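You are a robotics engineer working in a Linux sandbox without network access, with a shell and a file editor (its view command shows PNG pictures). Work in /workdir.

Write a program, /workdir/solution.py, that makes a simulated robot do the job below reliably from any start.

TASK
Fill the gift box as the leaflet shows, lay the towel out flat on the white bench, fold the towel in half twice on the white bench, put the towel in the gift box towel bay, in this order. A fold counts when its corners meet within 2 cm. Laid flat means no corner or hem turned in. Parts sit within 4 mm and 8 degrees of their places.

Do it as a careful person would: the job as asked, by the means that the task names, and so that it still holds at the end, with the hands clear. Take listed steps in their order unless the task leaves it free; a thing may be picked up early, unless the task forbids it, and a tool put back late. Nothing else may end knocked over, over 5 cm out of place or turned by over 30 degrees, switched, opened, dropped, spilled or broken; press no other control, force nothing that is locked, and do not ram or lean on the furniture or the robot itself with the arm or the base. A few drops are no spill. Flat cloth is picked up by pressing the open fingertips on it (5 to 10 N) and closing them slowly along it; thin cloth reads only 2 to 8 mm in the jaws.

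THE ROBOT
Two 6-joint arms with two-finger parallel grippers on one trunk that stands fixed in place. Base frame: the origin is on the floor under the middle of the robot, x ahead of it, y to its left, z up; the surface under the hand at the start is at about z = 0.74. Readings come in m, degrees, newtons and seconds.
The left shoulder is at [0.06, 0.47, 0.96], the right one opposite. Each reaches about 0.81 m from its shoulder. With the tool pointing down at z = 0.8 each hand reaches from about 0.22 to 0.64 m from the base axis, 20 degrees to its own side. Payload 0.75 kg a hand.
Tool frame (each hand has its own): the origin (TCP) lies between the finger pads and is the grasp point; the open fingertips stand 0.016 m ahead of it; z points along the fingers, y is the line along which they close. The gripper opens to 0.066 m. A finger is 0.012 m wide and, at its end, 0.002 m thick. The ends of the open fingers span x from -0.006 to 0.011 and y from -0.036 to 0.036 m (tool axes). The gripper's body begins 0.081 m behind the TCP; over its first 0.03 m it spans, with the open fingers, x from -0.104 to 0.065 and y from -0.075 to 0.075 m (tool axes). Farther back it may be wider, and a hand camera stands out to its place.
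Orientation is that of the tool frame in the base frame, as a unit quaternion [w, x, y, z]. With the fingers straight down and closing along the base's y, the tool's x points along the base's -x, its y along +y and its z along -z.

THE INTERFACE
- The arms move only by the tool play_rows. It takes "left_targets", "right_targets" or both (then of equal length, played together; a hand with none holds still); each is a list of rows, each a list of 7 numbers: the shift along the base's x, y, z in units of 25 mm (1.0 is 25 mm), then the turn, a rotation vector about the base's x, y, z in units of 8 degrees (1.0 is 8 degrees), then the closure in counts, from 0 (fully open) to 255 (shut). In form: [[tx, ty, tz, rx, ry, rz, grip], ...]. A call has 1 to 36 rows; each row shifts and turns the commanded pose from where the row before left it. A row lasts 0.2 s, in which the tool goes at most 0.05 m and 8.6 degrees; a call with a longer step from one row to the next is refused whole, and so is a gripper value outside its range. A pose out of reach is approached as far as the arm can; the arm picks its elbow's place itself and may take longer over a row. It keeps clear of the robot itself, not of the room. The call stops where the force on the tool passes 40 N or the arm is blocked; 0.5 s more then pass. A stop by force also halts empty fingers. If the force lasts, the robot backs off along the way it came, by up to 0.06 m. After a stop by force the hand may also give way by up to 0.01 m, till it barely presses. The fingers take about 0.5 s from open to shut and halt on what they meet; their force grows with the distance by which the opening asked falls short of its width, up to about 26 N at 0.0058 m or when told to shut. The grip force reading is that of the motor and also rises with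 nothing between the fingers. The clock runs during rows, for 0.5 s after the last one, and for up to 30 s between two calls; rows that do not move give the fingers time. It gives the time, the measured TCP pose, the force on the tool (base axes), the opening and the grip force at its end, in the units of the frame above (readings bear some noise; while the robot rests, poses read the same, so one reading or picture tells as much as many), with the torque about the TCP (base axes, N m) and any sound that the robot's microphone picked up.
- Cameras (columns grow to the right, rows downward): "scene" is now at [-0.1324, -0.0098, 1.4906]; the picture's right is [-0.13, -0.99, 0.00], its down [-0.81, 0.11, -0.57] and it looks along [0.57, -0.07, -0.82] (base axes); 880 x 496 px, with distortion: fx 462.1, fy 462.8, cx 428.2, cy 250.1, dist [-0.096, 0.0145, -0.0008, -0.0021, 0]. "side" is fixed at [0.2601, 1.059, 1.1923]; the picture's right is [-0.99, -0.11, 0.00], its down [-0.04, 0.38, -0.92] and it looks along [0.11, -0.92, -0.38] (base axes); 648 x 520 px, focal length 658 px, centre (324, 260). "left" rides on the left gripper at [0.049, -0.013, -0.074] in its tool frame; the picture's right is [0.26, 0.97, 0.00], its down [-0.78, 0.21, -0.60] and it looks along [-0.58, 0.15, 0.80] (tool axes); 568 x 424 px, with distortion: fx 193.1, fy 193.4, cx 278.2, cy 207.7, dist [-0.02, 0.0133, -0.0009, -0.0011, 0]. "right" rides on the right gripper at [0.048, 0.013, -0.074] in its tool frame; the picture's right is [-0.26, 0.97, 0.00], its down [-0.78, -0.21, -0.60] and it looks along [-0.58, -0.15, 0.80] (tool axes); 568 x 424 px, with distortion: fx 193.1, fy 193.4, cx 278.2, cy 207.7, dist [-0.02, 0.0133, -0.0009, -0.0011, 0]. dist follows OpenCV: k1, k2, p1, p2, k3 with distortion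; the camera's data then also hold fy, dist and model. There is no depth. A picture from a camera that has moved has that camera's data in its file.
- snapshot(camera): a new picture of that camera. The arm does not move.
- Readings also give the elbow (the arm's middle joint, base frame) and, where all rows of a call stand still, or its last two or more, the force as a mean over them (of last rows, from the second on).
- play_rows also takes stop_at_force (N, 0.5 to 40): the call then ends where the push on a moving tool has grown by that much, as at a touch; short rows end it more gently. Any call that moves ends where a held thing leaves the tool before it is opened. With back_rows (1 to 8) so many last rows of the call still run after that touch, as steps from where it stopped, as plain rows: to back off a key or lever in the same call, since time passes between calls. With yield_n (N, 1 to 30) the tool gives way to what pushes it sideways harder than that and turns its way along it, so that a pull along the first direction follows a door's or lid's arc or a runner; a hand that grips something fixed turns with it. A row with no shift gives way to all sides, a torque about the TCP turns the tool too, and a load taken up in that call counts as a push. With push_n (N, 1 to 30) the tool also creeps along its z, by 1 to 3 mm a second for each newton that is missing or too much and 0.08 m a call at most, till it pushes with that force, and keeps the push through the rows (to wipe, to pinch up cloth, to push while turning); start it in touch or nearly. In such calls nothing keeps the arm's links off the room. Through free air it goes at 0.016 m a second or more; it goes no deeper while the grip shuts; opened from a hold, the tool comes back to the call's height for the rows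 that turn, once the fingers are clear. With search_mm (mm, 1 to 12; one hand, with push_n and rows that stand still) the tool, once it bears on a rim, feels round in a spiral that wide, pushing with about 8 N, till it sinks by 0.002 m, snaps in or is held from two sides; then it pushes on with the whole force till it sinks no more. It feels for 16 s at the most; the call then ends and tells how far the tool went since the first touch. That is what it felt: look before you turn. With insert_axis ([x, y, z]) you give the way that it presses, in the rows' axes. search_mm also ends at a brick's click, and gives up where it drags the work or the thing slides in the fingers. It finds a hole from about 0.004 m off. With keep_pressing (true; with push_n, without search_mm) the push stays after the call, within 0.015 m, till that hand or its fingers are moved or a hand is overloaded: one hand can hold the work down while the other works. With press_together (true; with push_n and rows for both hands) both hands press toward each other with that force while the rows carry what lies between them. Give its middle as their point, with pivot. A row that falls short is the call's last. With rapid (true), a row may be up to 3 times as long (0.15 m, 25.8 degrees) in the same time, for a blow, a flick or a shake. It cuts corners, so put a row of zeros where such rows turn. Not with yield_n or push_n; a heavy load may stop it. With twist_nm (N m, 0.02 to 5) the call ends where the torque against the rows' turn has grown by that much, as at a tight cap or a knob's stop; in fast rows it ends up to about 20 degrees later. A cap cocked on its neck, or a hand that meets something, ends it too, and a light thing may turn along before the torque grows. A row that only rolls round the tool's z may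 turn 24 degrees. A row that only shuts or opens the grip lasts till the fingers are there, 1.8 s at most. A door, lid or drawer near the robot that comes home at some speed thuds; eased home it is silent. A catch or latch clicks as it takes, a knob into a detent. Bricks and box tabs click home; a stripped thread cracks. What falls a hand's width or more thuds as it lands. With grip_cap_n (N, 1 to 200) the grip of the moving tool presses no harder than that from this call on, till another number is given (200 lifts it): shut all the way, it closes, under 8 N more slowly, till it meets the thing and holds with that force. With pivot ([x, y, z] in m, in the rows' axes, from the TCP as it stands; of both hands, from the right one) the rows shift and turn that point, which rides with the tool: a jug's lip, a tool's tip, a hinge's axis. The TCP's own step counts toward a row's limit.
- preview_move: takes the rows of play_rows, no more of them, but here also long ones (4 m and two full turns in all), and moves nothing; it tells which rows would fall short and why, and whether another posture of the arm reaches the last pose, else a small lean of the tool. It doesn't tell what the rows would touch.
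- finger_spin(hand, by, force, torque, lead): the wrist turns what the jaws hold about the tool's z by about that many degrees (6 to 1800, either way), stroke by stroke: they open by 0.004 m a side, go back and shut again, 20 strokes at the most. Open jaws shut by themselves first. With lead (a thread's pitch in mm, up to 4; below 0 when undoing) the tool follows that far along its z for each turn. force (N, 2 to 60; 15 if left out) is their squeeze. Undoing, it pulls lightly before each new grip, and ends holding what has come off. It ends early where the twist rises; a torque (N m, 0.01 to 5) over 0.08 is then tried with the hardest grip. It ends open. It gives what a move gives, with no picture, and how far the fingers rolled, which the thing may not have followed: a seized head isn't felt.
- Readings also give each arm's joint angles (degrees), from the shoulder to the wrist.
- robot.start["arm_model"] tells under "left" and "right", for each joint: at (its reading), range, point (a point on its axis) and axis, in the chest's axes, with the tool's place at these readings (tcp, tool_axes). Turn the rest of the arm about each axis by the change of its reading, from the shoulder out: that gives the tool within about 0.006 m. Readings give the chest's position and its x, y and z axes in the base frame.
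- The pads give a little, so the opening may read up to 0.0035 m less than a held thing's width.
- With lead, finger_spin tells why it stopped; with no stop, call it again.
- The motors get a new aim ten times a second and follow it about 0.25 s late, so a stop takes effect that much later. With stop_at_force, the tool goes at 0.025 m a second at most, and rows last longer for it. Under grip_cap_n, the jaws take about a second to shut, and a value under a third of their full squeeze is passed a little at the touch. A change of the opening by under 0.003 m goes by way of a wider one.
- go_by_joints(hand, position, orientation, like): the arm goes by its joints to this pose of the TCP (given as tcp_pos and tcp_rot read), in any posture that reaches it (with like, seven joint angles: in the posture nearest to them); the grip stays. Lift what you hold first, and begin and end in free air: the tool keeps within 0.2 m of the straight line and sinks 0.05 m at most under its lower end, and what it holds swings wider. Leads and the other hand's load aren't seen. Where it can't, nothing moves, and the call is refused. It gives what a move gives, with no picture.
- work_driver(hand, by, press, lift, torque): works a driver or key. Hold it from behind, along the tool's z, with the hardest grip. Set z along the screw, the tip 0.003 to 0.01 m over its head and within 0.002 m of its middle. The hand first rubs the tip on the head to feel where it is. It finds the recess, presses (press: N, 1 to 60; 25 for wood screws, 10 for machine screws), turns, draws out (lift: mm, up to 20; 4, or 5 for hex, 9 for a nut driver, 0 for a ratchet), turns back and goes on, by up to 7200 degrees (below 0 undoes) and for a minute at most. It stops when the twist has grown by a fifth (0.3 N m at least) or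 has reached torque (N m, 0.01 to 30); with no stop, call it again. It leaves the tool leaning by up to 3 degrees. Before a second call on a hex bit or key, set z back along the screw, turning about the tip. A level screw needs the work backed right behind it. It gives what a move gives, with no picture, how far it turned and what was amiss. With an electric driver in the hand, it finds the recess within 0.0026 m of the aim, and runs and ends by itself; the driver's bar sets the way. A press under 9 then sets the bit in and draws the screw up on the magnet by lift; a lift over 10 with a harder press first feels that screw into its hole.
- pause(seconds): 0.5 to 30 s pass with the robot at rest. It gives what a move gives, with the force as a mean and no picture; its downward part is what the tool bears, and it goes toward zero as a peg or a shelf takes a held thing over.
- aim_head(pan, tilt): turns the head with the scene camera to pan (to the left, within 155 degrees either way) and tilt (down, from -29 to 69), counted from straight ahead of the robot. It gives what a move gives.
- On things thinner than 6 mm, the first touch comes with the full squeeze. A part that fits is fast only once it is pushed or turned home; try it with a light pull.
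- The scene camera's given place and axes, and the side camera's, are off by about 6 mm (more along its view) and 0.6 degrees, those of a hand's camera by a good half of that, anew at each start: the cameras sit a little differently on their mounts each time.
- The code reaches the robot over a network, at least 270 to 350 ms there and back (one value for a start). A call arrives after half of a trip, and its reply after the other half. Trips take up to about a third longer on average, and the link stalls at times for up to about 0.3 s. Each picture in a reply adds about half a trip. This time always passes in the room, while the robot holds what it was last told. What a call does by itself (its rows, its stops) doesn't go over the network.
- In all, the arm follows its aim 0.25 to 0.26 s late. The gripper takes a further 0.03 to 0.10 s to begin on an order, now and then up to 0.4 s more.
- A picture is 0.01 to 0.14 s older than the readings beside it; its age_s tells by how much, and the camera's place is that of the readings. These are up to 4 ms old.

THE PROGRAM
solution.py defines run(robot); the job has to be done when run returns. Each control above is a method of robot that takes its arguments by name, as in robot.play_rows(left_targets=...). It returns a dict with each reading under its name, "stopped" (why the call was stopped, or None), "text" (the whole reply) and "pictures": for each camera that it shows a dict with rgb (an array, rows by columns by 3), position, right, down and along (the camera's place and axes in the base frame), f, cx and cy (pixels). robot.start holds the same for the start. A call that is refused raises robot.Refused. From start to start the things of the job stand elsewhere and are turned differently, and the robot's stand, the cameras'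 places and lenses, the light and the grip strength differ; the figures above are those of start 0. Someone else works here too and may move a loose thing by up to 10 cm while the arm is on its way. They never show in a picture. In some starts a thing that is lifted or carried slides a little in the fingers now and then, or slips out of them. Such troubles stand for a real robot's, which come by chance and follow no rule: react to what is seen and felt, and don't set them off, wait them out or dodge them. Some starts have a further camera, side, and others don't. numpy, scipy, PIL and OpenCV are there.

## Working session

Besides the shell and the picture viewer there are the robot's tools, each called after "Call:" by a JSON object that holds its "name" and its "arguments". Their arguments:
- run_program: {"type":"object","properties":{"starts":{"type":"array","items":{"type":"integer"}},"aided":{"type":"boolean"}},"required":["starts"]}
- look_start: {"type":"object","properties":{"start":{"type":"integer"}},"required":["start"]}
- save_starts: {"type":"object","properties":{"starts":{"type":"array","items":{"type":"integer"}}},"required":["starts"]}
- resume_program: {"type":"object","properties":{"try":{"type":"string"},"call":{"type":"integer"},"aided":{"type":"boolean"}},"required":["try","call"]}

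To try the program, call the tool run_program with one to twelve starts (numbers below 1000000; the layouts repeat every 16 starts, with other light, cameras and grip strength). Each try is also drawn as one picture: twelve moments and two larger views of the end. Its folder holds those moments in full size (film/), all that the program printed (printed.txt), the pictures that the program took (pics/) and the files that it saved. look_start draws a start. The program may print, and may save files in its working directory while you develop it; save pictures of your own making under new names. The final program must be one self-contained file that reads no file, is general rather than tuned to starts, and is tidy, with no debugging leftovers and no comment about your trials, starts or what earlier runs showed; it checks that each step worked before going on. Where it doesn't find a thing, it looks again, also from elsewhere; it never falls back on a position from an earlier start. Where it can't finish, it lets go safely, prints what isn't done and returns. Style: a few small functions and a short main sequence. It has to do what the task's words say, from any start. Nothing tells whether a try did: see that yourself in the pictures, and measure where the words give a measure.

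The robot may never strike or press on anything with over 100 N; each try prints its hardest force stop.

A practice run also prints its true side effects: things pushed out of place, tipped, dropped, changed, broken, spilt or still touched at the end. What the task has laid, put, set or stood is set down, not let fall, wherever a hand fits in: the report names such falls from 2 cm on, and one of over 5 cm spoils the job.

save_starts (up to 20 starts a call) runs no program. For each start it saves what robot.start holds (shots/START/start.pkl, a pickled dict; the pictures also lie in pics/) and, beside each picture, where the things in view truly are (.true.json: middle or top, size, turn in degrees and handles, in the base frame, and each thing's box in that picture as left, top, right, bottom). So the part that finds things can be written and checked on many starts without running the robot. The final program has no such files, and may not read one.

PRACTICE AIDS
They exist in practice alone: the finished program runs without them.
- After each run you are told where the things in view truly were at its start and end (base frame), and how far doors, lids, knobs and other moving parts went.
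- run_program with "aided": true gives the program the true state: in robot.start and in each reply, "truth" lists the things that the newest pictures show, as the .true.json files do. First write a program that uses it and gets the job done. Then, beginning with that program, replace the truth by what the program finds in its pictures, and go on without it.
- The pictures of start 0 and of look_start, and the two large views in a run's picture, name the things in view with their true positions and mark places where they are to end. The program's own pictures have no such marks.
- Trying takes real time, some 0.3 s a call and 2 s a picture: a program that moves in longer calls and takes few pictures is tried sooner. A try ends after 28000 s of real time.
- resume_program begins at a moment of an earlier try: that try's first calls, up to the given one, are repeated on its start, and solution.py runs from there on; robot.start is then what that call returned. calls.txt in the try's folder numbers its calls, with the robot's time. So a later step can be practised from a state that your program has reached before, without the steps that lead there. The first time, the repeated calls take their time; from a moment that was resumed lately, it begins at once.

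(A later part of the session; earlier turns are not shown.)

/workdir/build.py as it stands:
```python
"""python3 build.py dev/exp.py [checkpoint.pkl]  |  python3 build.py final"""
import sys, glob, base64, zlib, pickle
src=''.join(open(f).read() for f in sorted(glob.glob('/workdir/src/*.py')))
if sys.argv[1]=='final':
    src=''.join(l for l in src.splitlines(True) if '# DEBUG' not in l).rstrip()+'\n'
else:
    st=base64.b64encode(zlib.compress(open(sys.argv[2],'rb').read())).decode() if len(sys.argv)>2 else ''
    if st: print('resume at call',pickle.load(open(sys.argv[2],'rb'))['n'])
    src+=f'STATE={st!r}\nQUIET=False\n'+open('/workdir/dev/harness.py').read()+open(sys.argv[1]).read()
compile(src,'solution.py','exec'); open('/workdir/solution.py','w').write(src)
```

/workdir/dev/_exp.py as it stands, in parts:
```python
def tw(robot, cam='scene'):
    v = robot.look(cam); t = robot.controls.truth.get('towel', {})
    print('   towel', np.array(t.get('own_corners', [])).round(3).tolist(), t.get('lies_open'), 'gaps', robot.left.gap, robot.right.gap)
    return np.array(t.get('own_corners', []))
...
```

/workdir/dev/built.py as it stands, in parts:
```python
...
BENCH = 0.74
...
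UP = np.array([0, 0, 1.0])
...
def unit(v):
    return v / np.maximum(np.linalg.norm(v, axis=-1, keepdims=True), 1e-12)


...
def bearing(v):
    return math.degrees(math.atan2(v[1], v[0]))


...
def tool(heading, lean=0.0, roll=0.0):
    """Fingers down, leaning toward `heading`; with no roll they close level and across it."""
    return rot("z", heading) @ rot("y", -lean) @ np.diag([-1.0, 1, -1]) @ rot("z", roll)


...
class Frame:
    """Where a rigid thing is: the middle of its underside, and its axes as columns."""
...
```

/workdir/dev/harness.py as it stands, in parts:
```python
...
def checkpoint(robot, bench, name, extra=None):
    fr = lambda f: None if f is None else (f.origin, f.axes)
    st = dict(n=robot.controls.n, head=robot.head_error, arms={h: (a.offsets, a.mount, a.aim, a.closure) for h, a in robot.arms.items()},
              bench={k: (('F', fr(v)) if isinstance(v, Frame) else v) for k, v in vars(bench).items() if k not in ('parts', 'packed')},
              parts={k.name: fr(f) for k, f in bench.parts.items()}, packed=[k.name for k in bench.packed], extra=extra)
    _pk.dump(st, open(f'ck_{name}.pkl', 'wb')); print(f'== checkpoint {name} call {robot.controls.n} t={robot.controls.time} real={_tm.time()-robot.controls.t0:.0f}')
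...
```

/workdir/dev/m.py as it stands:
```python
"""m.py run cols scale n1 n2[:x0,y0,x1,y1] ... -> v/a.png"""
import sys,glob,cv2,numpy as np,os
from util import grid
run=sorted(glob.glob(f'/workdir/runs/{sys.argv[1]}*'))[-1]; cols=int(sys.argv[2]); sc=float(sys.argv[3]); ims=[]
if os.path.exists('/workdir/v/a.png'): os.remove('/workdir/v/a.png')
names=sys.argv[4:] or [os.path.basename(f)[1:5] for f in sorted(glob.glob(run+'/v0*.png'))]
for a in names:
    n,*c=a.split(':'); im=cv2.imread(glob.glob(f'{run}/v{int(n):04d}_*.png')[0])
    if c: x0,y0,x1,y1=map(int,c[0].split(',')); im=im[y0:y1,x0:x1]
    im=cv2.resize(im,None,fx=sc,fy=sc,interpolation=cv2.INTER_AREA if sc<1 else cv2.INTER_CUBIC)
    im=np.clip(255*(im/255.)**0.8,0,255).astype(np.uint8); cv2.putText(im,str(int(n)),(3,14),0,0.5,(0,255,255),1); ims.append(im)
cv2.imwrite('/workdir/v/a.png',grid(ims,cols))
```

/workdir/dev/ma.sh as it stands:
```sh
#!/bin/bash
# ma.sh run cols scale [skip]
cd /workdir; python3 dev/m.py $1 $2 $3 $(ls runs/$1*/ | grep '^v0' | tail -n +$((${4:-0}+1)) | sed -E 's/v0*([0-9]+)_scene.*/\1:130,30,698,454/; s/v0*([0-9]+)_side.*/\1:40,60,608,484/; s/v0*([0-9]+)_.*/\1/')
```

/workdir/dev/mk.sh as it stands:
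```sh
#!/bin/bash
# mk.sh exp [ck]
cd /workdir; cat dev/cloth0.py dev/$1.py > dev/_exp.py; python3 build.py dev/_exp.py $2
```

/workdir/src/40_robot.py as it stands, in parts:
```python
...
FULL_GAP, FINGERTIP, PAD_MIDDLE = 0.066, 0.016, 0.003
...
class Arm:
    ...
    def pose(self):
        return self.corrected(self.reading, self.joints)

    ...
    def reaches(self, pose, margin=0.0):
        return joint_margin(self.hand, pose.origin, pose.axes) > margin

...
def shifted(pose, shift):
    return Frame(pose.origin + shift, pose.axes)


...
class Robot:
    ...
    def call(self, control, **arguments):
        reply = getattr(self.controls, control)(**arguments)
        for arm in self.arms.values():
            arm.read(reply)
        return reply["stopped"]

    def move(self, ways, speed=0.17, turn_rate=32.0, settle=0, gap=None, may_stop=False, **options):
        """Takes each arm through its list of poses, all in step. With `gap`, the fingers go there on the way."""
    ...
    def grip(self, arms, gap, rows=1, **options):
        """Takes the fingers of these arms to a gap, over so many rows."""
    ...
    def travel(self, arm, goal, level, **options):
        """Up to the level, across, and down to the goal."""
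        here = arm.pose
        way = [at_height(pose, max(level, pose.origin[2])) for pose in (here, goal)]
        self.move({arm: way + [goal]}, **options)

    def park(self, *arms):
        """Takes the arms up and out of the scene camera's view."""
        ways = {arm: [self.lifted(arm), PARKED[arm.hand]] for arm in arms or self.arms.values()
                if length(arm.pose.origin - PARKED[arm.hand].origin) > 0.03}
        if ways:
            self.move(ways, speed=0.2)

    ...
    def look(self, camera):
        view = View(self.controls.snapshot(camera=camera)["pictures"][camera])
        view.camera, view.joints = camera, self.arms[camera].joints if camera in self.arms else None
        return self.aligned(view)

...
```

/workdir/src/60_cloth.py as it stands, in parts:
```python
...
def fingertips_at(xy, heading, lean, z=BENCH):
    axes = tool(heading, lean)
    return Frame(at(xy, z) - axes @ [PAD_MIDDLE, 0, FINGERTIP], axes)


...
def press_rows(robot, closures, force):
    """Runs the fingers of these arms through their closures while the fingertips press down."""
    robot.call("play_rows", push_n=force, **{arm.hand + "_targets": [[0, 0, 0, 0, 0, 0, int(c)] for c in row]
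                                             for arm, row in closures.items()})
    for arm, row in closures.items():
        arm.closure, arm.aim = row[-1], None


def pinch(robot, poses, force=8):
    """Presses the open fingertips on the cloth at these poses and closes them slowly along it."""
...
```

View /workdir/v/a.png

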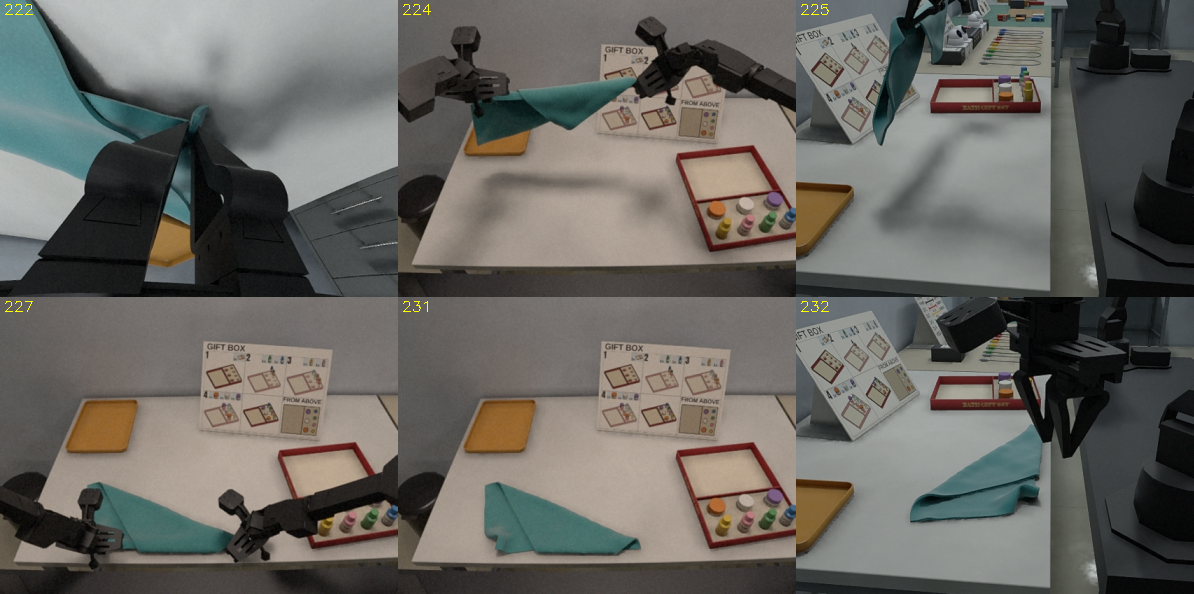

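```bash
cd /workdir && cat > dev/e_t10.py <<'E'
def experiment(robot, bench, extra):
    L, R = robot.left, robot.right
    print('front', bench.front)
    yl, yr = 0.40, -0.10
    def both(x, z, yl, yr, lean=20): return {L: Frame(np.array([x, yl, z]), tool(-60, lean)), R: Frame(np.array([x, yr, z]), tool(55, lean))}
    W = [both(0.5, 0.9, yl, yr, 25), both(0.28, 1.02, yl, yr, 25), both(0.26, 0.98, yl, yr), both(0.45, 0.80, yl, yr), both(0.47, 0.765, yl, yr)]
    robot.move({a: [w[a] for w in W] for a in (L, R)}, speed=0.14, settle=1)
    tw(robot)
    checkpoint(robot, bench, 'crown', extra)
    robot.grip([R], 0.04)
    robot.move({R: [shifted(R.pose, [0, -0.03, 0.02]), shifted(R.pose, [0, -0.05, 0.1])]})
    c = tw(robot)
    e = unit(c[0, :2] - c[3, :2]); n = np.array([e[1], -e[0]]); h = bearing(n)
    p = fingertips_at(c[3, :2] + 0.045 * e + 0.014 * n + [0.0015, -0.003], h, 0); print(h, p.origin, R.reaches(p))
    checkpoint(robot, bench, 'crown2', extra)
    robot.travel(R, shifted(p, 0.05 * UP), BENCH + 0.12, gap=0.066, settle=1)
    tw(robot, 'right')
    pinch(robot, {R: p})
    robot.move({R: [shifted(R.pose, 0.04 * UP)]}, speed=0.06)
    if R.gap < 0.001: return
    yl, yr = 0.31, -0.05
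    def both(x, z, lean=20): return {L: Frame(np.array([x, yl, z]), tool(-45, lean)), R: Frame(np.array([x, yr, z]), tool(10, lean))}
    robot.move({a: [p] for a, p in both(0.45, 1.05, 45).items()}, speed=0.12, settle=3)
    tw(robot); robot.look('side'); print(L.force, R.force)
    checkpoint(robot, bench, 'edge', extra)
E
dev/mk.sh e_t10 runs/018_start0/ck_crown.pkl
```

```text
resume at call 211
```

Call:
{"name": "resume_program", "arguments": {"try": "018_start0", "call": 211, "aided": true}}

```text
start 0: the program ran to its end; ended at 433 s after 5 calls; force stops 0; side effects: gift tray was pushed out of place; gift towel is still touched; picture: runs/024_start0/film.png
truly, at the start (base frame, m): gift box middle [0.45, -0.369, 0.758], turned -173.0 degrees; shampoo bottle middle [0.556, 0.012, 0.781], turned -158.0 degrees; body wash bottle middle [0.474, -0.049, 0.781], turned 112.0 degrees; lotion bottle middle [0.564, -0.171, 0.781], turned 162.0 degrees; bath oil bottle middle [0.348, 0.114, 0.781], turned 98.0 degrees; bath salt jar middle [0.326, -0.02, 0.766], turned -52.0 degrees; hand cream jar middle [0.459, -0.162, 0.763], turned -168.0 degrees; candle tin middle [0.445, 0.122, 0.761], turned -161.0 degrees; towel middle [0.457, 0.279, 0.773], its own corners [[0.359, 0.289, 0.747], [0.447, 0.339, 0.747], [0.6, 0.235, 0.757], [0.488, 0.351, 0.798]], 23% lying open; white bench top [0.59, -0.08, 0.74], turned -90.0 degrees; gift box towel bay top [0.519, -0.36, 0.744], turned -173.0 degrees; towel tray middle [0.476, 0.334, 0.751], turned -75.0 degrees
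truly, at the end (base frame, m): gift box middle [0.451, -0.366, 0.758], turned -173.0 degrees; shampoo bottle middle [0.335, -0.476, 0.785], turned -163.0 degrees; body wash bottle middle [0.325, -0.414, 0.785], turned 78.0 degrees; lotion bottle middle [0.319, -0.353, 0.785], turned -154.0 degrees; bath oil bottle middle [0.311, -0.29, 0.785], turned 69.0 degrees; bath salt jar middle [0.399, -0.459, 0.77], turned -110.0 degrees; hand cream jar middle [0.388, -0.374, 0.767], turned 170.0 degrees; candle tin middle [0.379, -0.291, 0.765], turned -69.0 degrees; towel middle [0.435, 0.157, 0.747], its own corners [[0.462, 0.416, 0.765], [0.298, 0.276, 0.749], [0.497, -0.1, 0.746], [0.308, 0.028, 0.743]], 60% lying open; white bench top [0.59, -0.08, 0.74], turned -90.0 degrees; gift box towel bay top [0.52, -0.357, 0.744], turned -173.0 degrees; towel tray middle [0.76, 0.386, 0.751], turned -90.0 degrees; leaflet middle [0.797, -0.179, 0.873], turned -98.0 degrees
front 0.24
   [213 scene]
   towel [[0.461, 0.416, 0.765], [0.298, 0.276, 0.749], [0.466, -0.106, 0.758], [0.308, 0.026, 0.743]] 0.59 gaps 0.0024 0.0022
== checkpoint crown call 213 t=427.8 real=45
   [216 scene]
   towel [[0.462, 0.416, 0.765], [0.298, 0.276, 0.749], [0.497, -0.1, 0.746], [0.308, 0.028, 0.743]] 0.6 gaps 0.0024 0.0402
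-21.648485171067975 [0.34 0.06 0.76] False
== checkpoint crown2 call 216 t=432.3 real=73
Traceback (most recent call last):
  File "solution.py", line 1396, in run
    try: experiment(robot, bench, extra)
  File "solution.py", line 1451, in experiment
    robot.travel(R, shifted(p, 0.05 * UP), BENCH + 0.12, gap=0.066, settle=1)
  File "solution.py", line 714, in travel
    self.move({arm: way + [goal]}, **options)
  File "solution.py", line 666, in move
    raise Trouble(f"a pose is out of the {arm.hand} arm's reach")
<run_path>.Trouble: a pose is out of the right arm's reach
end t=432.3 real=73
```

```bash
cd /workdir; dev/ma.sh 024 3 0.7
```

```text
(no output)
```

View /workdir/v/a.png

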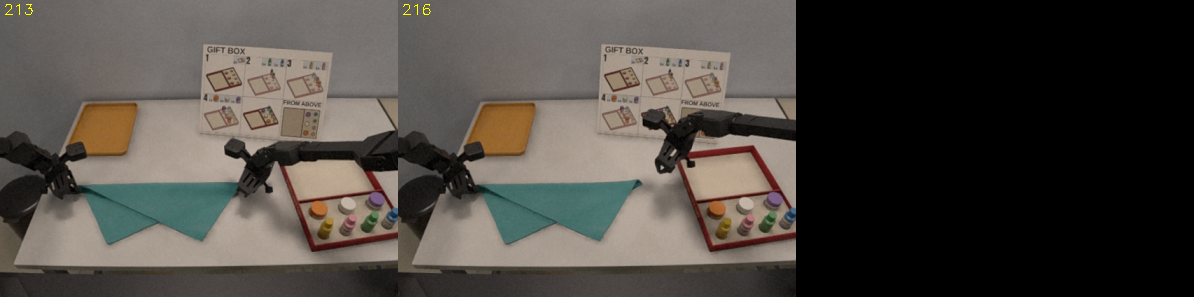

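```bash
cd /workdir && cat > dev/e_t11.py <<'E'
def experiment(robot, bench, extra):
    L, R = robot.left, robot.right
    c = np.array([[0.462, 0.416, 0.765], [0.298, 0.276, 0.749], [0.497, -0.1, 0.746], [0.308, 0.028, 0.743]])
    e = unit(c[2, :2] - c[3, :2]); n = np.array([-e[1], e[0]]); h = bearing(n)
    p = fingertips_at(c[3, :2] + 0.045 * e + 0.016 * n + [0.0015, -0.003], h, 0); print(h, p.origin, R.reaches(p))
    robot.travel(R, shifted(p, 0.05 * UP), BENCH + 0.12, gap=0.066, settle=1)
    pinch(robot, {R: p})
    robot.move({R: [shifted(R.pose, 0.04 * UP)]}, speed=0.06)
    tw(robot, 'right')
    if R.gap < 0.001: return
    yl, yr = 0.335, -0.075
    def both(x, z, lean=20): return {L: Frame(np.array([x, yl, z]), tool(-60, lean)), R: Frame(np.array([x, yr, z]), tool(65, lean))}
    robot.move({a: [p] for a, p in both(0.45, 1.05, 45).items()}, speed=0.12, settle=3)
    tw(robot); print(L.force, R.force)
    checkpoint(robot, bench, 'edge', extra)
    W = [both(0.53, 1.03, 45), both(0.51, 0.99, 40), both(0.30, 0.80), both(0.285, 0.772)]
    robot.move({a: [w[a] for w in W] for a in (L, R)}, speed=0.12, settle=1)
    tw(robot)
    checkpoint(robot, bench, 'laid', extra)
    robot.grip([L, R], 0.04, rows=3)
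    robot.move({L: [shifted(L.pose, [-0.015, 0.015, 0.02]), shifted(L.pose, [-0.02, 0.03, 0.1])], R: [shifted(R.pose, [-0.015, -0.015, 0.02]), shifted(R.pose, [-0.02, -0.03, 0.1])]})
    robot.park()
    c = tw(robot); robot.look('side'); print(np.linalg.norm(c - np.roll(c, 1, 0), axis=1) * 1000)
    checkpoint(robot, bench, 'flat', extra)
E
dev/mk.sh e_t11 runs/024_start0/ck_crown2.pkl
```

```text
resume at call 216
```

Call:
{"name": "resume_program", "arguments": {"try": "024_start0", "call": 216, "aided": true}}

```text
start 0: the program ran to its end; ended at 473 s after 15 calls; force stops 0; side effects: gift tray was pushed out of place; picture: runs/025_start0/film.png
truly, at the start (base frame, m): gift box middle [0.45, -0.369, 0.758], turned -173.0 degrees; shampoo bottle middle [0.556, 0.012, 0.781], turned -158.0 degrees; body wash bottle middle [0.474, -0.049, 0.781], turned 112.0 degrees; lotion bottle middle [0.564, -0.171, 0.781], turned 162.0 degrees; bath oil bottle middle [0.348, 0.114, 0.781], turned 98.0 degrees; bath salt jar middle [0.326, -0.02, 0.766], turned -52.0 degrees; hand cream jar middle [0.459, -0.162, 0.763], turned -168.0 degrees; candle tin middle [0.445, 0.122, 0.761], turned -161.0 degrees; towel middle [0.457, 0.279, 0.773], its own corners [[0.359, 0.289, 0.747], [0.447, 0.339, 0.747], [0.6, 0.235, 0.757], [0.488, 0.351, 0.798]], 23% lying open; white bench top [0.59, -0.08, 0.74], turned -90.0 degrees; gift box towel bay top [0.519, -0.36, 0.744], turned -173.0 degrees; towel tray middle [0.476, 0.334, 0.751], turned -75.0 degrees
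truly, at the end (base frame, m): gift box middle [0.451, -0.366, 0.758], turned -173.0 degrees; shampoo bottle middle [0.335, -0.476, 0.785], turned -163.0 degrees; body wash bottle middle [0.325, -0.414, 0.785], turned 78.0 degrees; lotion bottle middle [0.319, -0.353, 0.785], turned -154.0 degrees; bath oil bottle middle [0.311, -0.29, 0.785], turned 69.0 degrees; bath salt jar middle [0.399, -0.459, 0.77], turned -110.0 degrees; hand cream jar middle [0.388, -0.374, 0.767], turned 170.0 degrees; candle tin middle [0.379, -0.291, 0.765], turned -69.0 degrees; towel middle [0.372, 0.12, 0.744], its own corners [[0.265, 0.345, 0.75], [0.451, 0.319, 0.743], [0.468, -0.111, 0.743], [0.226, -0.075, 0.738]], 91% lying open; white bench top [0.59, -0.08, 0.74], turned -90.0 degrees; gift box towel bay top [0.52, -0.357, 0.744], turned -173.0 degrees; grey lead middle [0.384, -0.905, 0.743]; grey plug middle [0.522, -0.859, 0.746], turned -90.0 degrees
55.8922306675348 [0.36 0.02 0.76] True
  pinch [('right', 0.0045, array([3.31, 1.22, 7.82]))]
   [222 right]
   towel [[0.463, 0.417, 0.765], [0.298, 0.276, 0.749], [0.489, -0.1, 0.749], [0.329, 0.012, 0.743]] 0.57 gaps 0.0024 0.0043
   [224 scene]
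   towel [[0.442, 0.351, 1.047], [0.465, 0.328, 0.831], [0.46, -0.104, 0.857], [0.429, -0.061, 0.996]] 0.18 gaps 0.0024 0.0043
[ 1.  -0.2 -5.4] [10.3  9.5  0.9]
== checkpoint edge call 224 t=451.0 real=88
   [226 scene]
   towel [[0.279, 0.349, 0.776], [0.455, 0.32, 0.743], [0.462, -0.113, 0.743], [0.251, -0.079, 0.743]] 0.83 gaps 0.0024 0.0043
== checkpoint laid call 226 t=456.7 real=123
   [230 scene]
   towel [[0.265, 0.345, 0.75], [0.451, 0.319, 0.743], [0.468, -0.111, 0.743], [0.226, -0.075, 0.738]] 0.91 gaps 0.0402 0.0403
   [231 side]
[421.98 187.94 430.34 244.71]
== checkpoint flat call 231 t=471.2 real=189
end t=471.2 real=189
```

```bash
cd /workdir; dev/ma.sh 025 3 0.7
```

```text
(no output)
```

View /workdir/v/a.png

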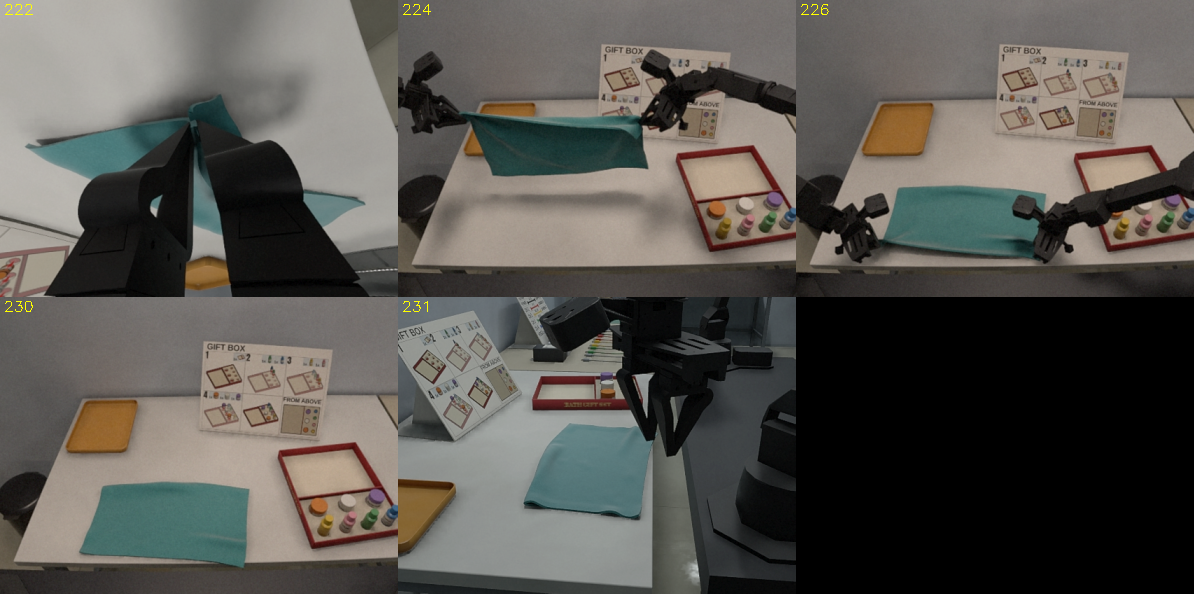

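```bash
cd /workdir && cat > dev/e_t12.py <<'E'
def experiment(robot, bench, extra):
    L, R = robot.left, robot.right
    yl, yr = 0.335, -0.075
    def both(x, z, lean=20, dx=0.02): return {L: Frame(np.array([x, yl, z - 0.012]), tool(-45, lean)), R: Frame(np.array([x + dx, yr, z]), tool(50, lean))}
    W = [both(0.59, 1.02, 55), both(0.59, 0.99, 50), both(0.49, 0.945, 40), both(0.30, 0.80), both(0.28, 0.772)]
    robot.move({a: [w[a] for w in W[:2]] for a in (L, R)}, speed=0.12, settle=1)
    tw(robot, 'side')
    robot.move({a: [w[a] for w in W[2:]] for a in (L, R)}, speed=0.15, settle=1)
    c = tw(robot); print(np.linalg.norm(c - np.roll(c, 1, 0), axis=1) * 1000)
    checkpoint(robot, bench, 'laid', extra)
    robot.grip([L, R], 0.04, rows=3)
    robot.move({L: [shifted(L.pose, [-0.015, 0.015, 0.02]), shifted(L.pose, [-0.02, 0.13, 0.1])], R: [shifted(R.pose, [-0.015, -0.015, 0.02]), shifted(R.pose, [-0.02, -0.13, 0.13])]})
    c = tw(robot); robot.look('side'); print(np.linalg.norm(c - np.roll(c, 1, 0), axis=1) * 1000)
    checkpoint(robot, bench, 'flat', extra)
E
dev/mk.sh e_t12 runs/025_start0/ck_edge.pkl
```

```text
resume at call 224
```

Call:
{"name": "resume_program", "arguments": {"try": "025_start0", "call": 224, "aided": true}}

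```text
start 0: the program ran to its end; ended at 471 s after 8 calls; force stops 0; side effects: gift tray was pushed out of place; picture: runs/026_start0/film.png
truly, at the start (base frame, m): gift box middle [0.45, -0.369, 0.758], turned -173.0 degrees; shampoo bottle middle [0.556, 0.012, 0.781], turned -158.0 degrees; body wash bottle middle [0.474, -0.049, 0.781], turned 112.0 degrees; lotion bottle middle [0.564, -0.171, 0.781], turned 162.0 degrees; bath oil bottle middle [0.348, 0.114, 0.781], turned 98.0 degrees; bath salt jar middle [0.326, -0.02, 0.766], turned -52.0 degrees; hand cream jar middle [0.459, -0.162, 0.763], turned -168.0 degrees; candle tin middle [0.445, 0.122, 0.761], turned -161.0 degrees; towel middle [0.457, 0.279, 0.773], its own corners [[0.359, 0.289, 0.747], [0.447, 0.339, 0.747], [0.6, 0.235, 0.757], [0.488, 0.351, 0.798]], 23% lying open; white bench top [0.59, -0.08, 0.74], turned -90.0 degrees; gift box towel bay top [0.519, -0.36, 0.744], turned -173.0 degrees; towel tray middle [0.476, 0.334, 0.751], turned -75.0 degrees
truly, at the end (base frame, m): gift box middle [0.451, -0.366, 0.758], turned -173.0 degrees; shampoo bottle middle [0.335, -0.476, 0.785], turned -163.0 degrees; body wash bottle middle [0.325, -0.414, 0.785], turned 78.0 degrees; lotion bottle middle [0.319, -0.353, 0.785], turned -154.0 degrees; bath oil bottle middle [0.311, -0.29, 0.785], turned 69.0 degrees; bath salt jar middle [0.399, -0.459, 0.77], turned -110.0 degrees; hand cream jar middle [0.388, -0.374, 0.767], turned 170.0 degrees; candle tin middle [0.379, -0.291, 0.765], turned -69.0 degrees; towel middle [0.38, 0.121, 0.743], its own corners [[0.262, 0.341, 0.749], [0.513, 0.326, 0.743], [0.478, -0.108, 0.743], [0.243, -0.074,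 0.743]], 96% lying open; white bench top [0.59, -0.08, 0.74], turned -90.0 degrees; gift box towel bay top [0.52, -0.357, 0.744], turned -173.0 degrees
   [226 side]
   towel [[0.579, 0.348, 0.972], [0.611, 0.321, 0.759], [0.622, -0.107, 0.799], [0.609, -0.059, 0.927]] 0.2 gaps 0.0024 0.0043
   [228 scene]
   towel [[0.271, 0.346, 0.765], [0.512, 0.327, 0.743], [0.477, -0.108, 0.743], [0.294, -0.065, 0.743]] 0.88 gaps 0.0024 0.0043
[412.23 242.75 436.41 187.98]
== checkpoint laid call 228 t=459.3 real=23
   [231 scene]
   towel [[0.262, 0.341, 0.749], [0.513, 0.326, 0.743], [0.478, -0.108, 0.743], [0.243, -0.074, 0.743]] 0.96 gaps 0.04 0.0403
   [232 side]
[415.48 251.52 435.41 237.45]
== checkpoint flat call 232 t=469.9 real=45
end t=469.9 real=45
```

```bash
cd /workdir; dev/ma.sh 026 2 0.8
```

```text
(no output)
```

View /workdir/v/a.png

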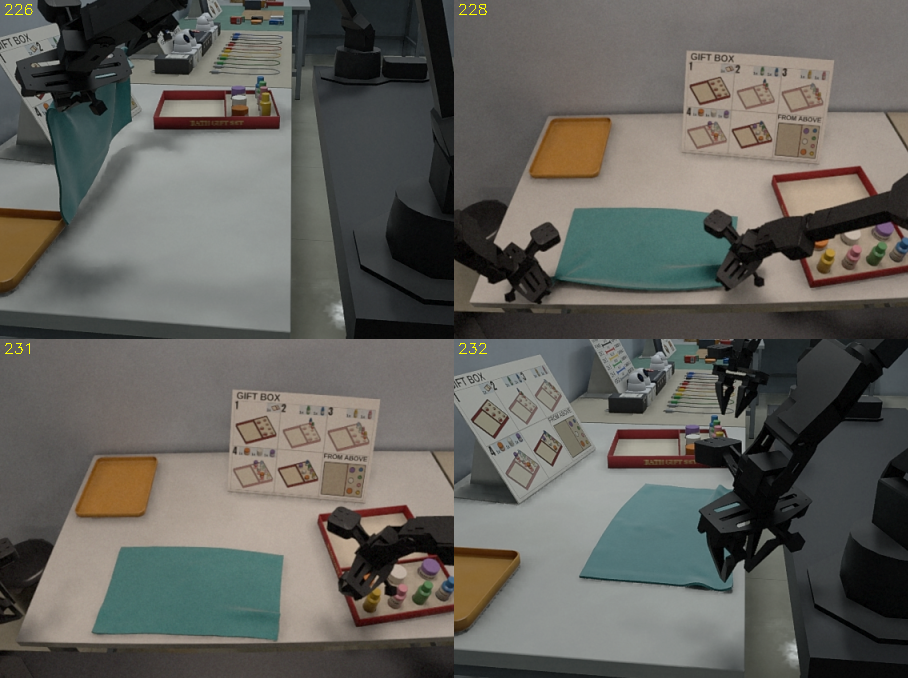

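```bash
cd /workdir && cat >> dev/cloth0.py <<'E'
def pairs(c):
    return 'pairs ' + str({f'{i}{j}': ((c[i] - c[j]) * 1000).round().tolist() for i in range(4) for j in range(i) if np.linalg.norm(c[i] - c[j]) < 0.12})
E
cat > dev/e_f1.py <<'E'
def experiment(robot, bench, extra):
    L, R = robot.left, robot.right
    c = np.array([[0.262, 0.341], [0.513, 0.326], [0.478, -0.108], [0.243, -0.074]]) + [0.0015, -0.003]
    ml, mr = (c[0] + c[1]) / 2, (c[2] + c[3]) / 2; u = unit(ml - mr); h = bearing(u)
    P = {L: fingertips_at(ml - 0.022 * u, h - 180, 10), R: fingertips_at(mr + 0.022 * u, h, 10)}
    robot.move({a: [shifted(p, 0.1 * UP), shifted(p, 0.03 * UP)] for a, p in P.items()}, gap=FULL_GAP)
    pinch(robot, P)
    tw(robot)
    def both(x, z, lean=20): return {L: Frame(np.array([x, P[L].origin[1], z]), tool(-90, lean)), R: Frame(np.array([x, P[R].origin[1], z]), tool(90, lean))}
    robot.move({a: [shifted(P[a], 0.13 * UP), both(0.47, 0.89)[a]] for a in P}, speed=0.1, settle=2)
    c = tw(robot); robot.look('side'); print(pairs(c))
    checkpoint(robot, bench, 'ridge', extra)
    W = [both(0.47, 0.87), both(0.40, 0.84), both(0.30, 0.775), both(0.28, 0.765)]
    robot.move({a: [w[a] for w in W] for a in P}, speed=0.12, settle=1)
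    c = tw(robot); print(pairs(c))
    robot.grip([L, R], 0.04, rows=3)
    robot.move({L: [shifted(L.pose, [-0.01, 0.02, 0.02]), shifted(L.pose, [-0.02, 0.13, 0.1])], R: [shifted(R.pose, [-0.01, -0.02, 0.02]), shifted(R.pose, [-0.02, -0.13, 0.13])]})
    c = tw(robot); robot.look('side'); print(pairs(c))
    checkpoint(robot, bench, 'fold1', extra)
E
dev/mk.sh e_f1 runs/026_start0/ck_flat.pkl
```

```text
resume at call 232
```

Call:
{"name": "resume_program", "arguments": {"try": "026_start0", "call": 232, "aided": true}}

```text
start 0: the program ran to its end; ended at 501 s after 14 calls; force stops 0; side effects: gift tray was pushed out of place; picture: runs/027_start0/film.png
truly, at the start (base frame, m): gift box middle [0.45, -0.369, 0.758], turned -173.0 degrees; shampoo bottle middle [0.556, 0.012, 0.781], turned -158.0 degrees; body wash bottle middle [0.474, -0.049, 0.781], turned 112.0 degrees; lotion bottle middle [0.564, -0.171, 0.781], turned 162.0 degrees; bath oil bottle middle [0.348, 0.114, 0.781], turned 98.0 degrees; bath salt jar middle [0.326, -0.02, 0.766], turned -52.0 degrees; hand cream jar middle [0.459, -0.162, 0.763], turned -168.0 degrees; candle tin middle [0.445, 0.122, 0.761], turned -161.0 degrees; towel middle [0.457, 0.279, 0.773], its own corners [[0.359, 0.289, 0.747], [0.447, 0.339, 0.747], [0.6, 0.235, 0.757], [0.488, 0.351, 0.798]], 23% lying open; white bench top [0.59, -0.08, 0.74], turned -90.0 degrees; gift box towel bay top [0.519, -0.36, 0.744], turned -173.0 degrees; towel tray middle [0.476, 0.334, 0.751], turned -75.0 degrees
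truly, at the end (base frame, m): gift box middle [0.451, -0.366, 0.758], turned -173.0 degrees; shampoo bottle middle [0.335, -0.476, 0.785], turned -163.0 degrees; body wash bottle middle [0.325, -0.414, 0.785], turned 78.0 degrees; lotion bottle middle [0.319, -0.353, 0.785], turned -154.0 degrees; bath oil bottle middle [0.311, -0.29, 0.785], turned 69.0 degrees; bath salt jar middle [0.399, -0.459, 0.77], turned -110.0 degrees; hand cream jar middle [0.388, -0.374, 0.767], turned 170.0 degrees; candle tin middle [0.379, -0.291, 0.765], turned -69.0 degrees; towel middle [0.346, 0.12, 0.746], its own corners [[0.396, 0.34, 0.743], [0.387, 0.337, 0.75], [0.395, -0.099, 0.749], [0.404, -0.093, 0.749]], 51% lying open; white bench top [0.59, -0.08, 0.74], turned -90.0 degrees; gift box towel bay top [0.52, -0.357, 0.744], turned -173.0 degrees
  pinch [('left', 0.0048, array([ 6.77, -2.93,  6.15])), ('right', 0.0104, array([5.94, 8.27, 7.63]))]
   [237 scene]
   towel [[0.292, 0.351, 0.748], [0.487, 0.328, 0.743], [0.456, -0.102, 0.743], [0.259, -0.083, 0.743]] 0.88 gaps 0.0048 0.0104
   [239 scene]
   towel [[0.431, 0.339, 0.761], [0.462, 0.329, 0.767], [0.469, -0.097, 0.756], [0.463, -0.083, 0.743]] 0.2 gaps 0.0046 0.0098
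   [240 side]
pairs {'10': [31.0, -10.0, 6.0], '32': [-6.0, 14.0, -13.0]}
== checkpoint ridge call 240 t=488.5 real=113
   [242 scene]
   towel [[0.385, 0.341, 0.743], [0.377, 0.337, 0.751], [0.385, -0.096, 0.749], [0.395, -0.092, 0.749]] 0.48 gaps 0.0051 0.0099
pairs {'10': [-8.0, -4.0, 8.0], '32': [10.0, 4.0, 0.0]}
   [245 scene]
   towel [[0.396, 0.34, 0.743], [0.387, 0.337, 0.75], [0.395, -0.099, 0.749], [0.404, -0.093, 0.749]] 0.51 gaps 0.0403 0.0397
   [246 side]
pairs {'10': [-9.0, -3.0, 7.0], '32': [9.0, 6.0, 0.0]}
== checkpoint fold1 call 246 t=499.5 real=142
end t=499.5 real=142
```

```bash
cd /workdir; dev/ma.sh 027 3 0.7
```

```text
(no output)
```

View /workdir/v/a.png

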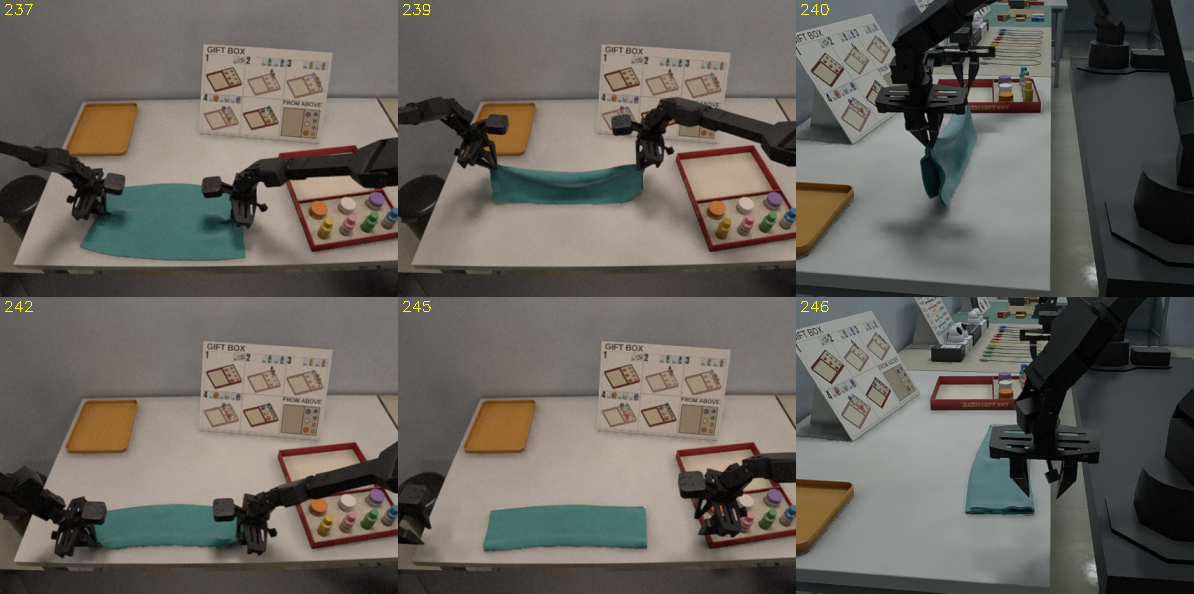

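```bash
cd /workdir && cat > dev/e_f2.py <<'E'
def experiment(robot, bench, extra):
    L, R = robot.left, robot.right
    m = np.array([0.338, 0.1215]) + [0.0015, -0.003]
    p = fingertips_at(m, 0, 0, BENCH + 0.004)
    robot.move({L: [shifted(p, 0.1 * UP), shifted(p, 0.03 * UP)]}, gap=FULL_GAP)
    pinch(robot, {L: p})
    tw(robot, 'side')
    def one(y, z): return Frame(np.array([p.origin[0], y, z]), tool(0, 0))
    robot.move({L: [shifted(p, 0.21 * UP), one(0.30, 0.99)]}, speed=0.1, settle=2)
    c = tw(robot); robot.look('side'); print(pairs(c))
    checkpoint(robot, bench, 'ridge', extra)
    robot.move({L: [one(0.30, 0.965), one(0.2, 0.925), one(0.02, 0.79), one(-0.02, 0.768)]}, speed=0.12, settle=1)
    c = tw(robot); print(pairs(c))
    robot.grip([L], 0.04, rows=3)
    robot.move({L: [shifted(L.pose, [0, -0.005, 0.03]), shifted(L.pose, [-0.02, 0.0, 0.1]), shifted(L.pose, [-0.05, 0.45, 0.2])]})
    c = tw(robot); robot.look('side'); print(pairs(c))
    checkpoint(robot, bench, 'fold2', extra)
E
dev/mk.sh e_f2 runs/027_start0/ck_fold1.pkl
```

```text
resume at call 246
```

Call:
{"name": "resume_program", "arguments": {"try": "027_start0", "call": 246, "aided": true}}

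```text
start 0: the program ran to its end; ended at 543 s after 14 calls; force stops 0; side effects: gift tray was pushed out of place; picture: runs/028_start0/film.png
truly, at the start (base frame, m): gift box middle [0.45, -0.369, 0.758], turned -173.0 degrees; shampoo bottle middle [0.556, 0.012, 0.781], turned -158.0 degrees; body wash bottle middle [0.474, -0.049, 0.781], turned 112.0 degrees; lotion bottle middle [0.564, -0.171, 0.781], turned 162.0 degrees; bath oil bottle middle [0.348, 0.114, 0.781], turned 98.0 degrees; bath salt jar middle [0.326, -0.02, 0.766], turned -52.0 degrees; hand cream jar middle [0.459, -0.162, 0.763], turned -168.0 degrees; candle tin middle [0.445, 0.122, 0.761], turned -161.0 degrees; towel middle [0.457, 0.279, 0.773], its own corners [[0.359, 0.289, 0.747], [0.447, 0.339, 0.747], [0.6, 0.235, 0.757], [0.488, 0.351, 0.798]], 23% lying open; white bench top [0.59, -0.08, 0.74], turned -90.0 degrees; gift box towel bay top [0.519, -0.36, 0.744], turned -173.0 degrees; towel tray middle [0.476, 0.334, 0.751], turned -75.0 degrees
truly, at the end (base frame, m): gift box middle [0.451, -0.366, 0.758], turned -173.0 degrees; shampoo bottle middle [0.335, -0.476, 0.785], turned -163.0 degrees; body wash bottle middle [0.325, -0.414, 0.785], turned 78.0 degrees; lotion bottle middle [0.319, -0.353, 0.785], turned -154.0 degrees; bath oil bottle middle [0.311, -0.29, 0.785], turned 69.0 degrees; bath salt jar middle [0.399, -0.459, 0.77], turned -110.0 degrees; hand cream jar middle [0.388, -0.374, 0.767], turned 170.0 degrees; candle tin middle [0.379, -0.291, 0.765], turned -69.0 degrees; towel middle [0.35, 0.073, 0.752], its own corners [[0.402, 0.189, 0.743], [0.396, 0.188, 0.751], [0.419, 0.151, 0.743], [0.407, 0.173, 0.743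]], 27% lying open; white bench top [0.59, -0.08, 0.74], turned -90.0 degrees; gift box towel bay top [0.52, -0.357, 0.744], turned -173.0 degrees
  pinch [('left', 0.0085, array([ 1.43, -4.85,  4.79]))]
   [251 side]
   towel [[0.395, 0.313, 0.743], [0.387, 0.309, 0.75], [0.393, -0.084, 0.748], [0.403, -0.079, 0.749]] 0.45 gaps 0.0085 0.0397
   [253 scene]
   towel [[0.386, 0.304, 0.763], [0.383, 0.317, 0.774], [0.404, 0.285, 0.772], [0.391, 0.29, 0.763]] 0.09 gaps 0.0082 0.0397
   [254 side]
pairs {'10': [-3.0, 13.0, 11.0], '20': [18.0, -19.0, 9.0], '21': [21.0, -32.0, -2.0], '30': [5.0, -14.0, 0.0], '31': [8.0, -27.0, -11.0], '32': [-13.0, 5.0, -9.0]}
== checkpoint ridge call 254 t=524.8 real=93
   [256 scene]
   towel [[0.397, 0.182, 0.743], [0.391, 0.182, 0.751], [0.416, 0.144, 0.743], [0.403, 0.166, 0.743]] 0.25 gaps 0.0083 0.0397
pairs {'10': [-6.0, 0.0, 8.0], '20': [19.0, -38.0, 0.0], '21': [25.0, -38.0, -8.0], '30': [6.0, -16.0, 0.0], '31': [12.0, -16.0, -8.0], '32': [-13.0, 22.0, 0.0]}
   [259 scene]
   towel [[0.402, 0.189, 0.743], [0.396, 0.188, 0.751], [0.419, 0.151, 0.743], [0.407, 0.173, 0.743]] 0.27 gaps 0.0405 0.0397
   [260 side]
pairs {'10': [-6.0, -1.0, 8.0], '20': [17.0, -38.0, 0.0], '21': [23.0, -37.0, -8.0], '30': [5.0, -16.0, 0.0], '31': [11.0, -15.0, -8.0], '32': [-12.0, 22.0, 0.0]}
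== checkpoint fold2 call 260 t=541.2 real=168
end t=541.2 real=168
```

```bash
cd /workdir; dev/ma.sh 028 3 0.7
```

```text
(no output)
```

View /workdir/v/a.png

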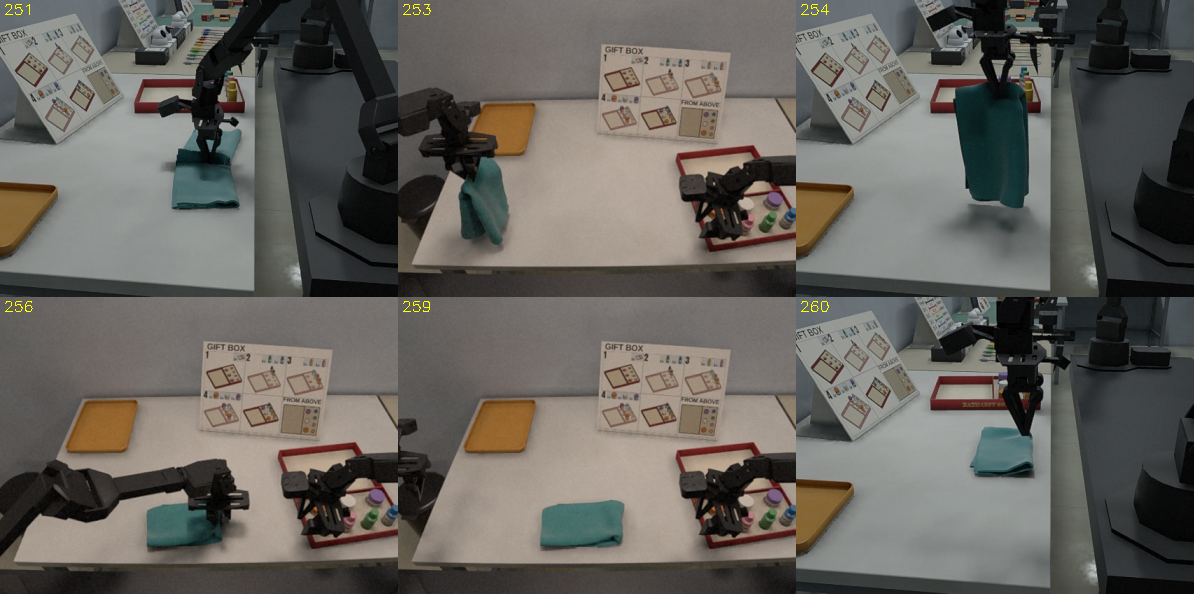

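```bash
cd /workdir && python3 dev/m.py 028 3 2.6 253:180,230,330,400 254:230,160,400,370 260:270,220,420,340 259:320,300,470,400 256:320,280,490,400 251:270,220,410,380
```

```text
(no output)
```

View /workdir/v/a.png

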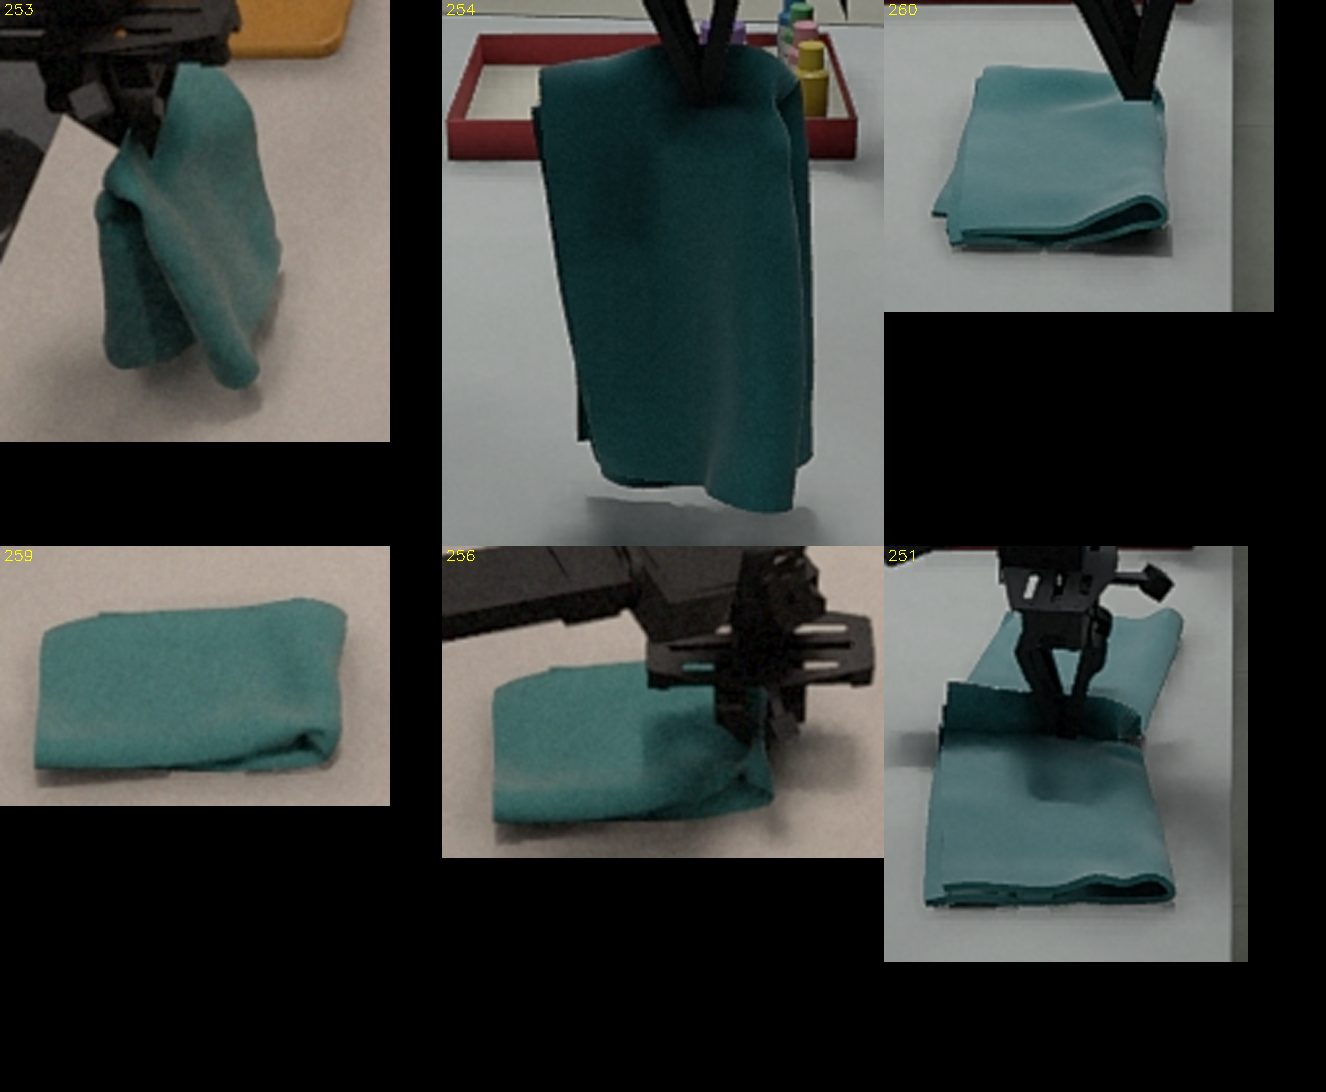

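```bash
cd /workdir && cat >> dev/cloth0.py <<'E'
def scoop(robot, arm, p, inward, gap, force=6, rows=10, share=0.5):
    robot.move({arm: [shifted(p, 0.016 * UP), shifted(p, 0.008 * UP)]}, speed=0.05, may_stop=True)
    press_rows(robot, {arm: [arm.closure] * 6}, force)
    step = np.array(inward) * gap * share / rows / 0.025
    cl = np.linspace(arm.closure, 255, rows + 1)[1:]
    robot.call('play_rows', push_n=force, **{arm.hand + '_targets': [[*step, 0, 0, 0, int(c)] for c in cl] + [[0] * 6 + [255]] * 2})
    arm.closure, arm.aim = 255, None
    print('   scoop', arm.gap, (arm.pose.origin - p.origin) * 1000)
E
cat > dev/e_f3.py <<'E'
def experiment(robot, bench, extra):
    L, R = robot.left, robot.right
    hem = 0.339
    for d in (0.02, 0.034):
        gap = d + 0.01
        p = fingertips_at(np.array([0.35, hem - d + gap / 2]) + [0.0015, -0.003], 0, 0, BENCH + 0.003)
        robot.move({L: [shifted(p, 0.08 * UP), shifted(p, 0.03 * UP)]}, gap=gap)
        scoop(robot, L, p, [0, -1, 0], gap, share=0.0)
        robot.look('side')
        robot.move({L: [shifted(L.pose, [0, -0.01, 0.05])]}, speed=0.06, may_stop=True)
        tw(robot, 'left'); robot.look('side')
        robot.move({L: [shifted(p, [0, 0, 0.012])]}, speed=0.06, may_stop=True)
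        robot.grip([L], gap)
        robot.move({L: [shifted(p, [0, 0, 0.06])]}, speed=0.06, may_stop=True)
        c = tw(robot, 'side'); hem = c[:2, 1].mean()
E
dev/mk.sh e_f3 runs/027_start0/ck_fold1.pkl
```

```text
resume at call 246
```

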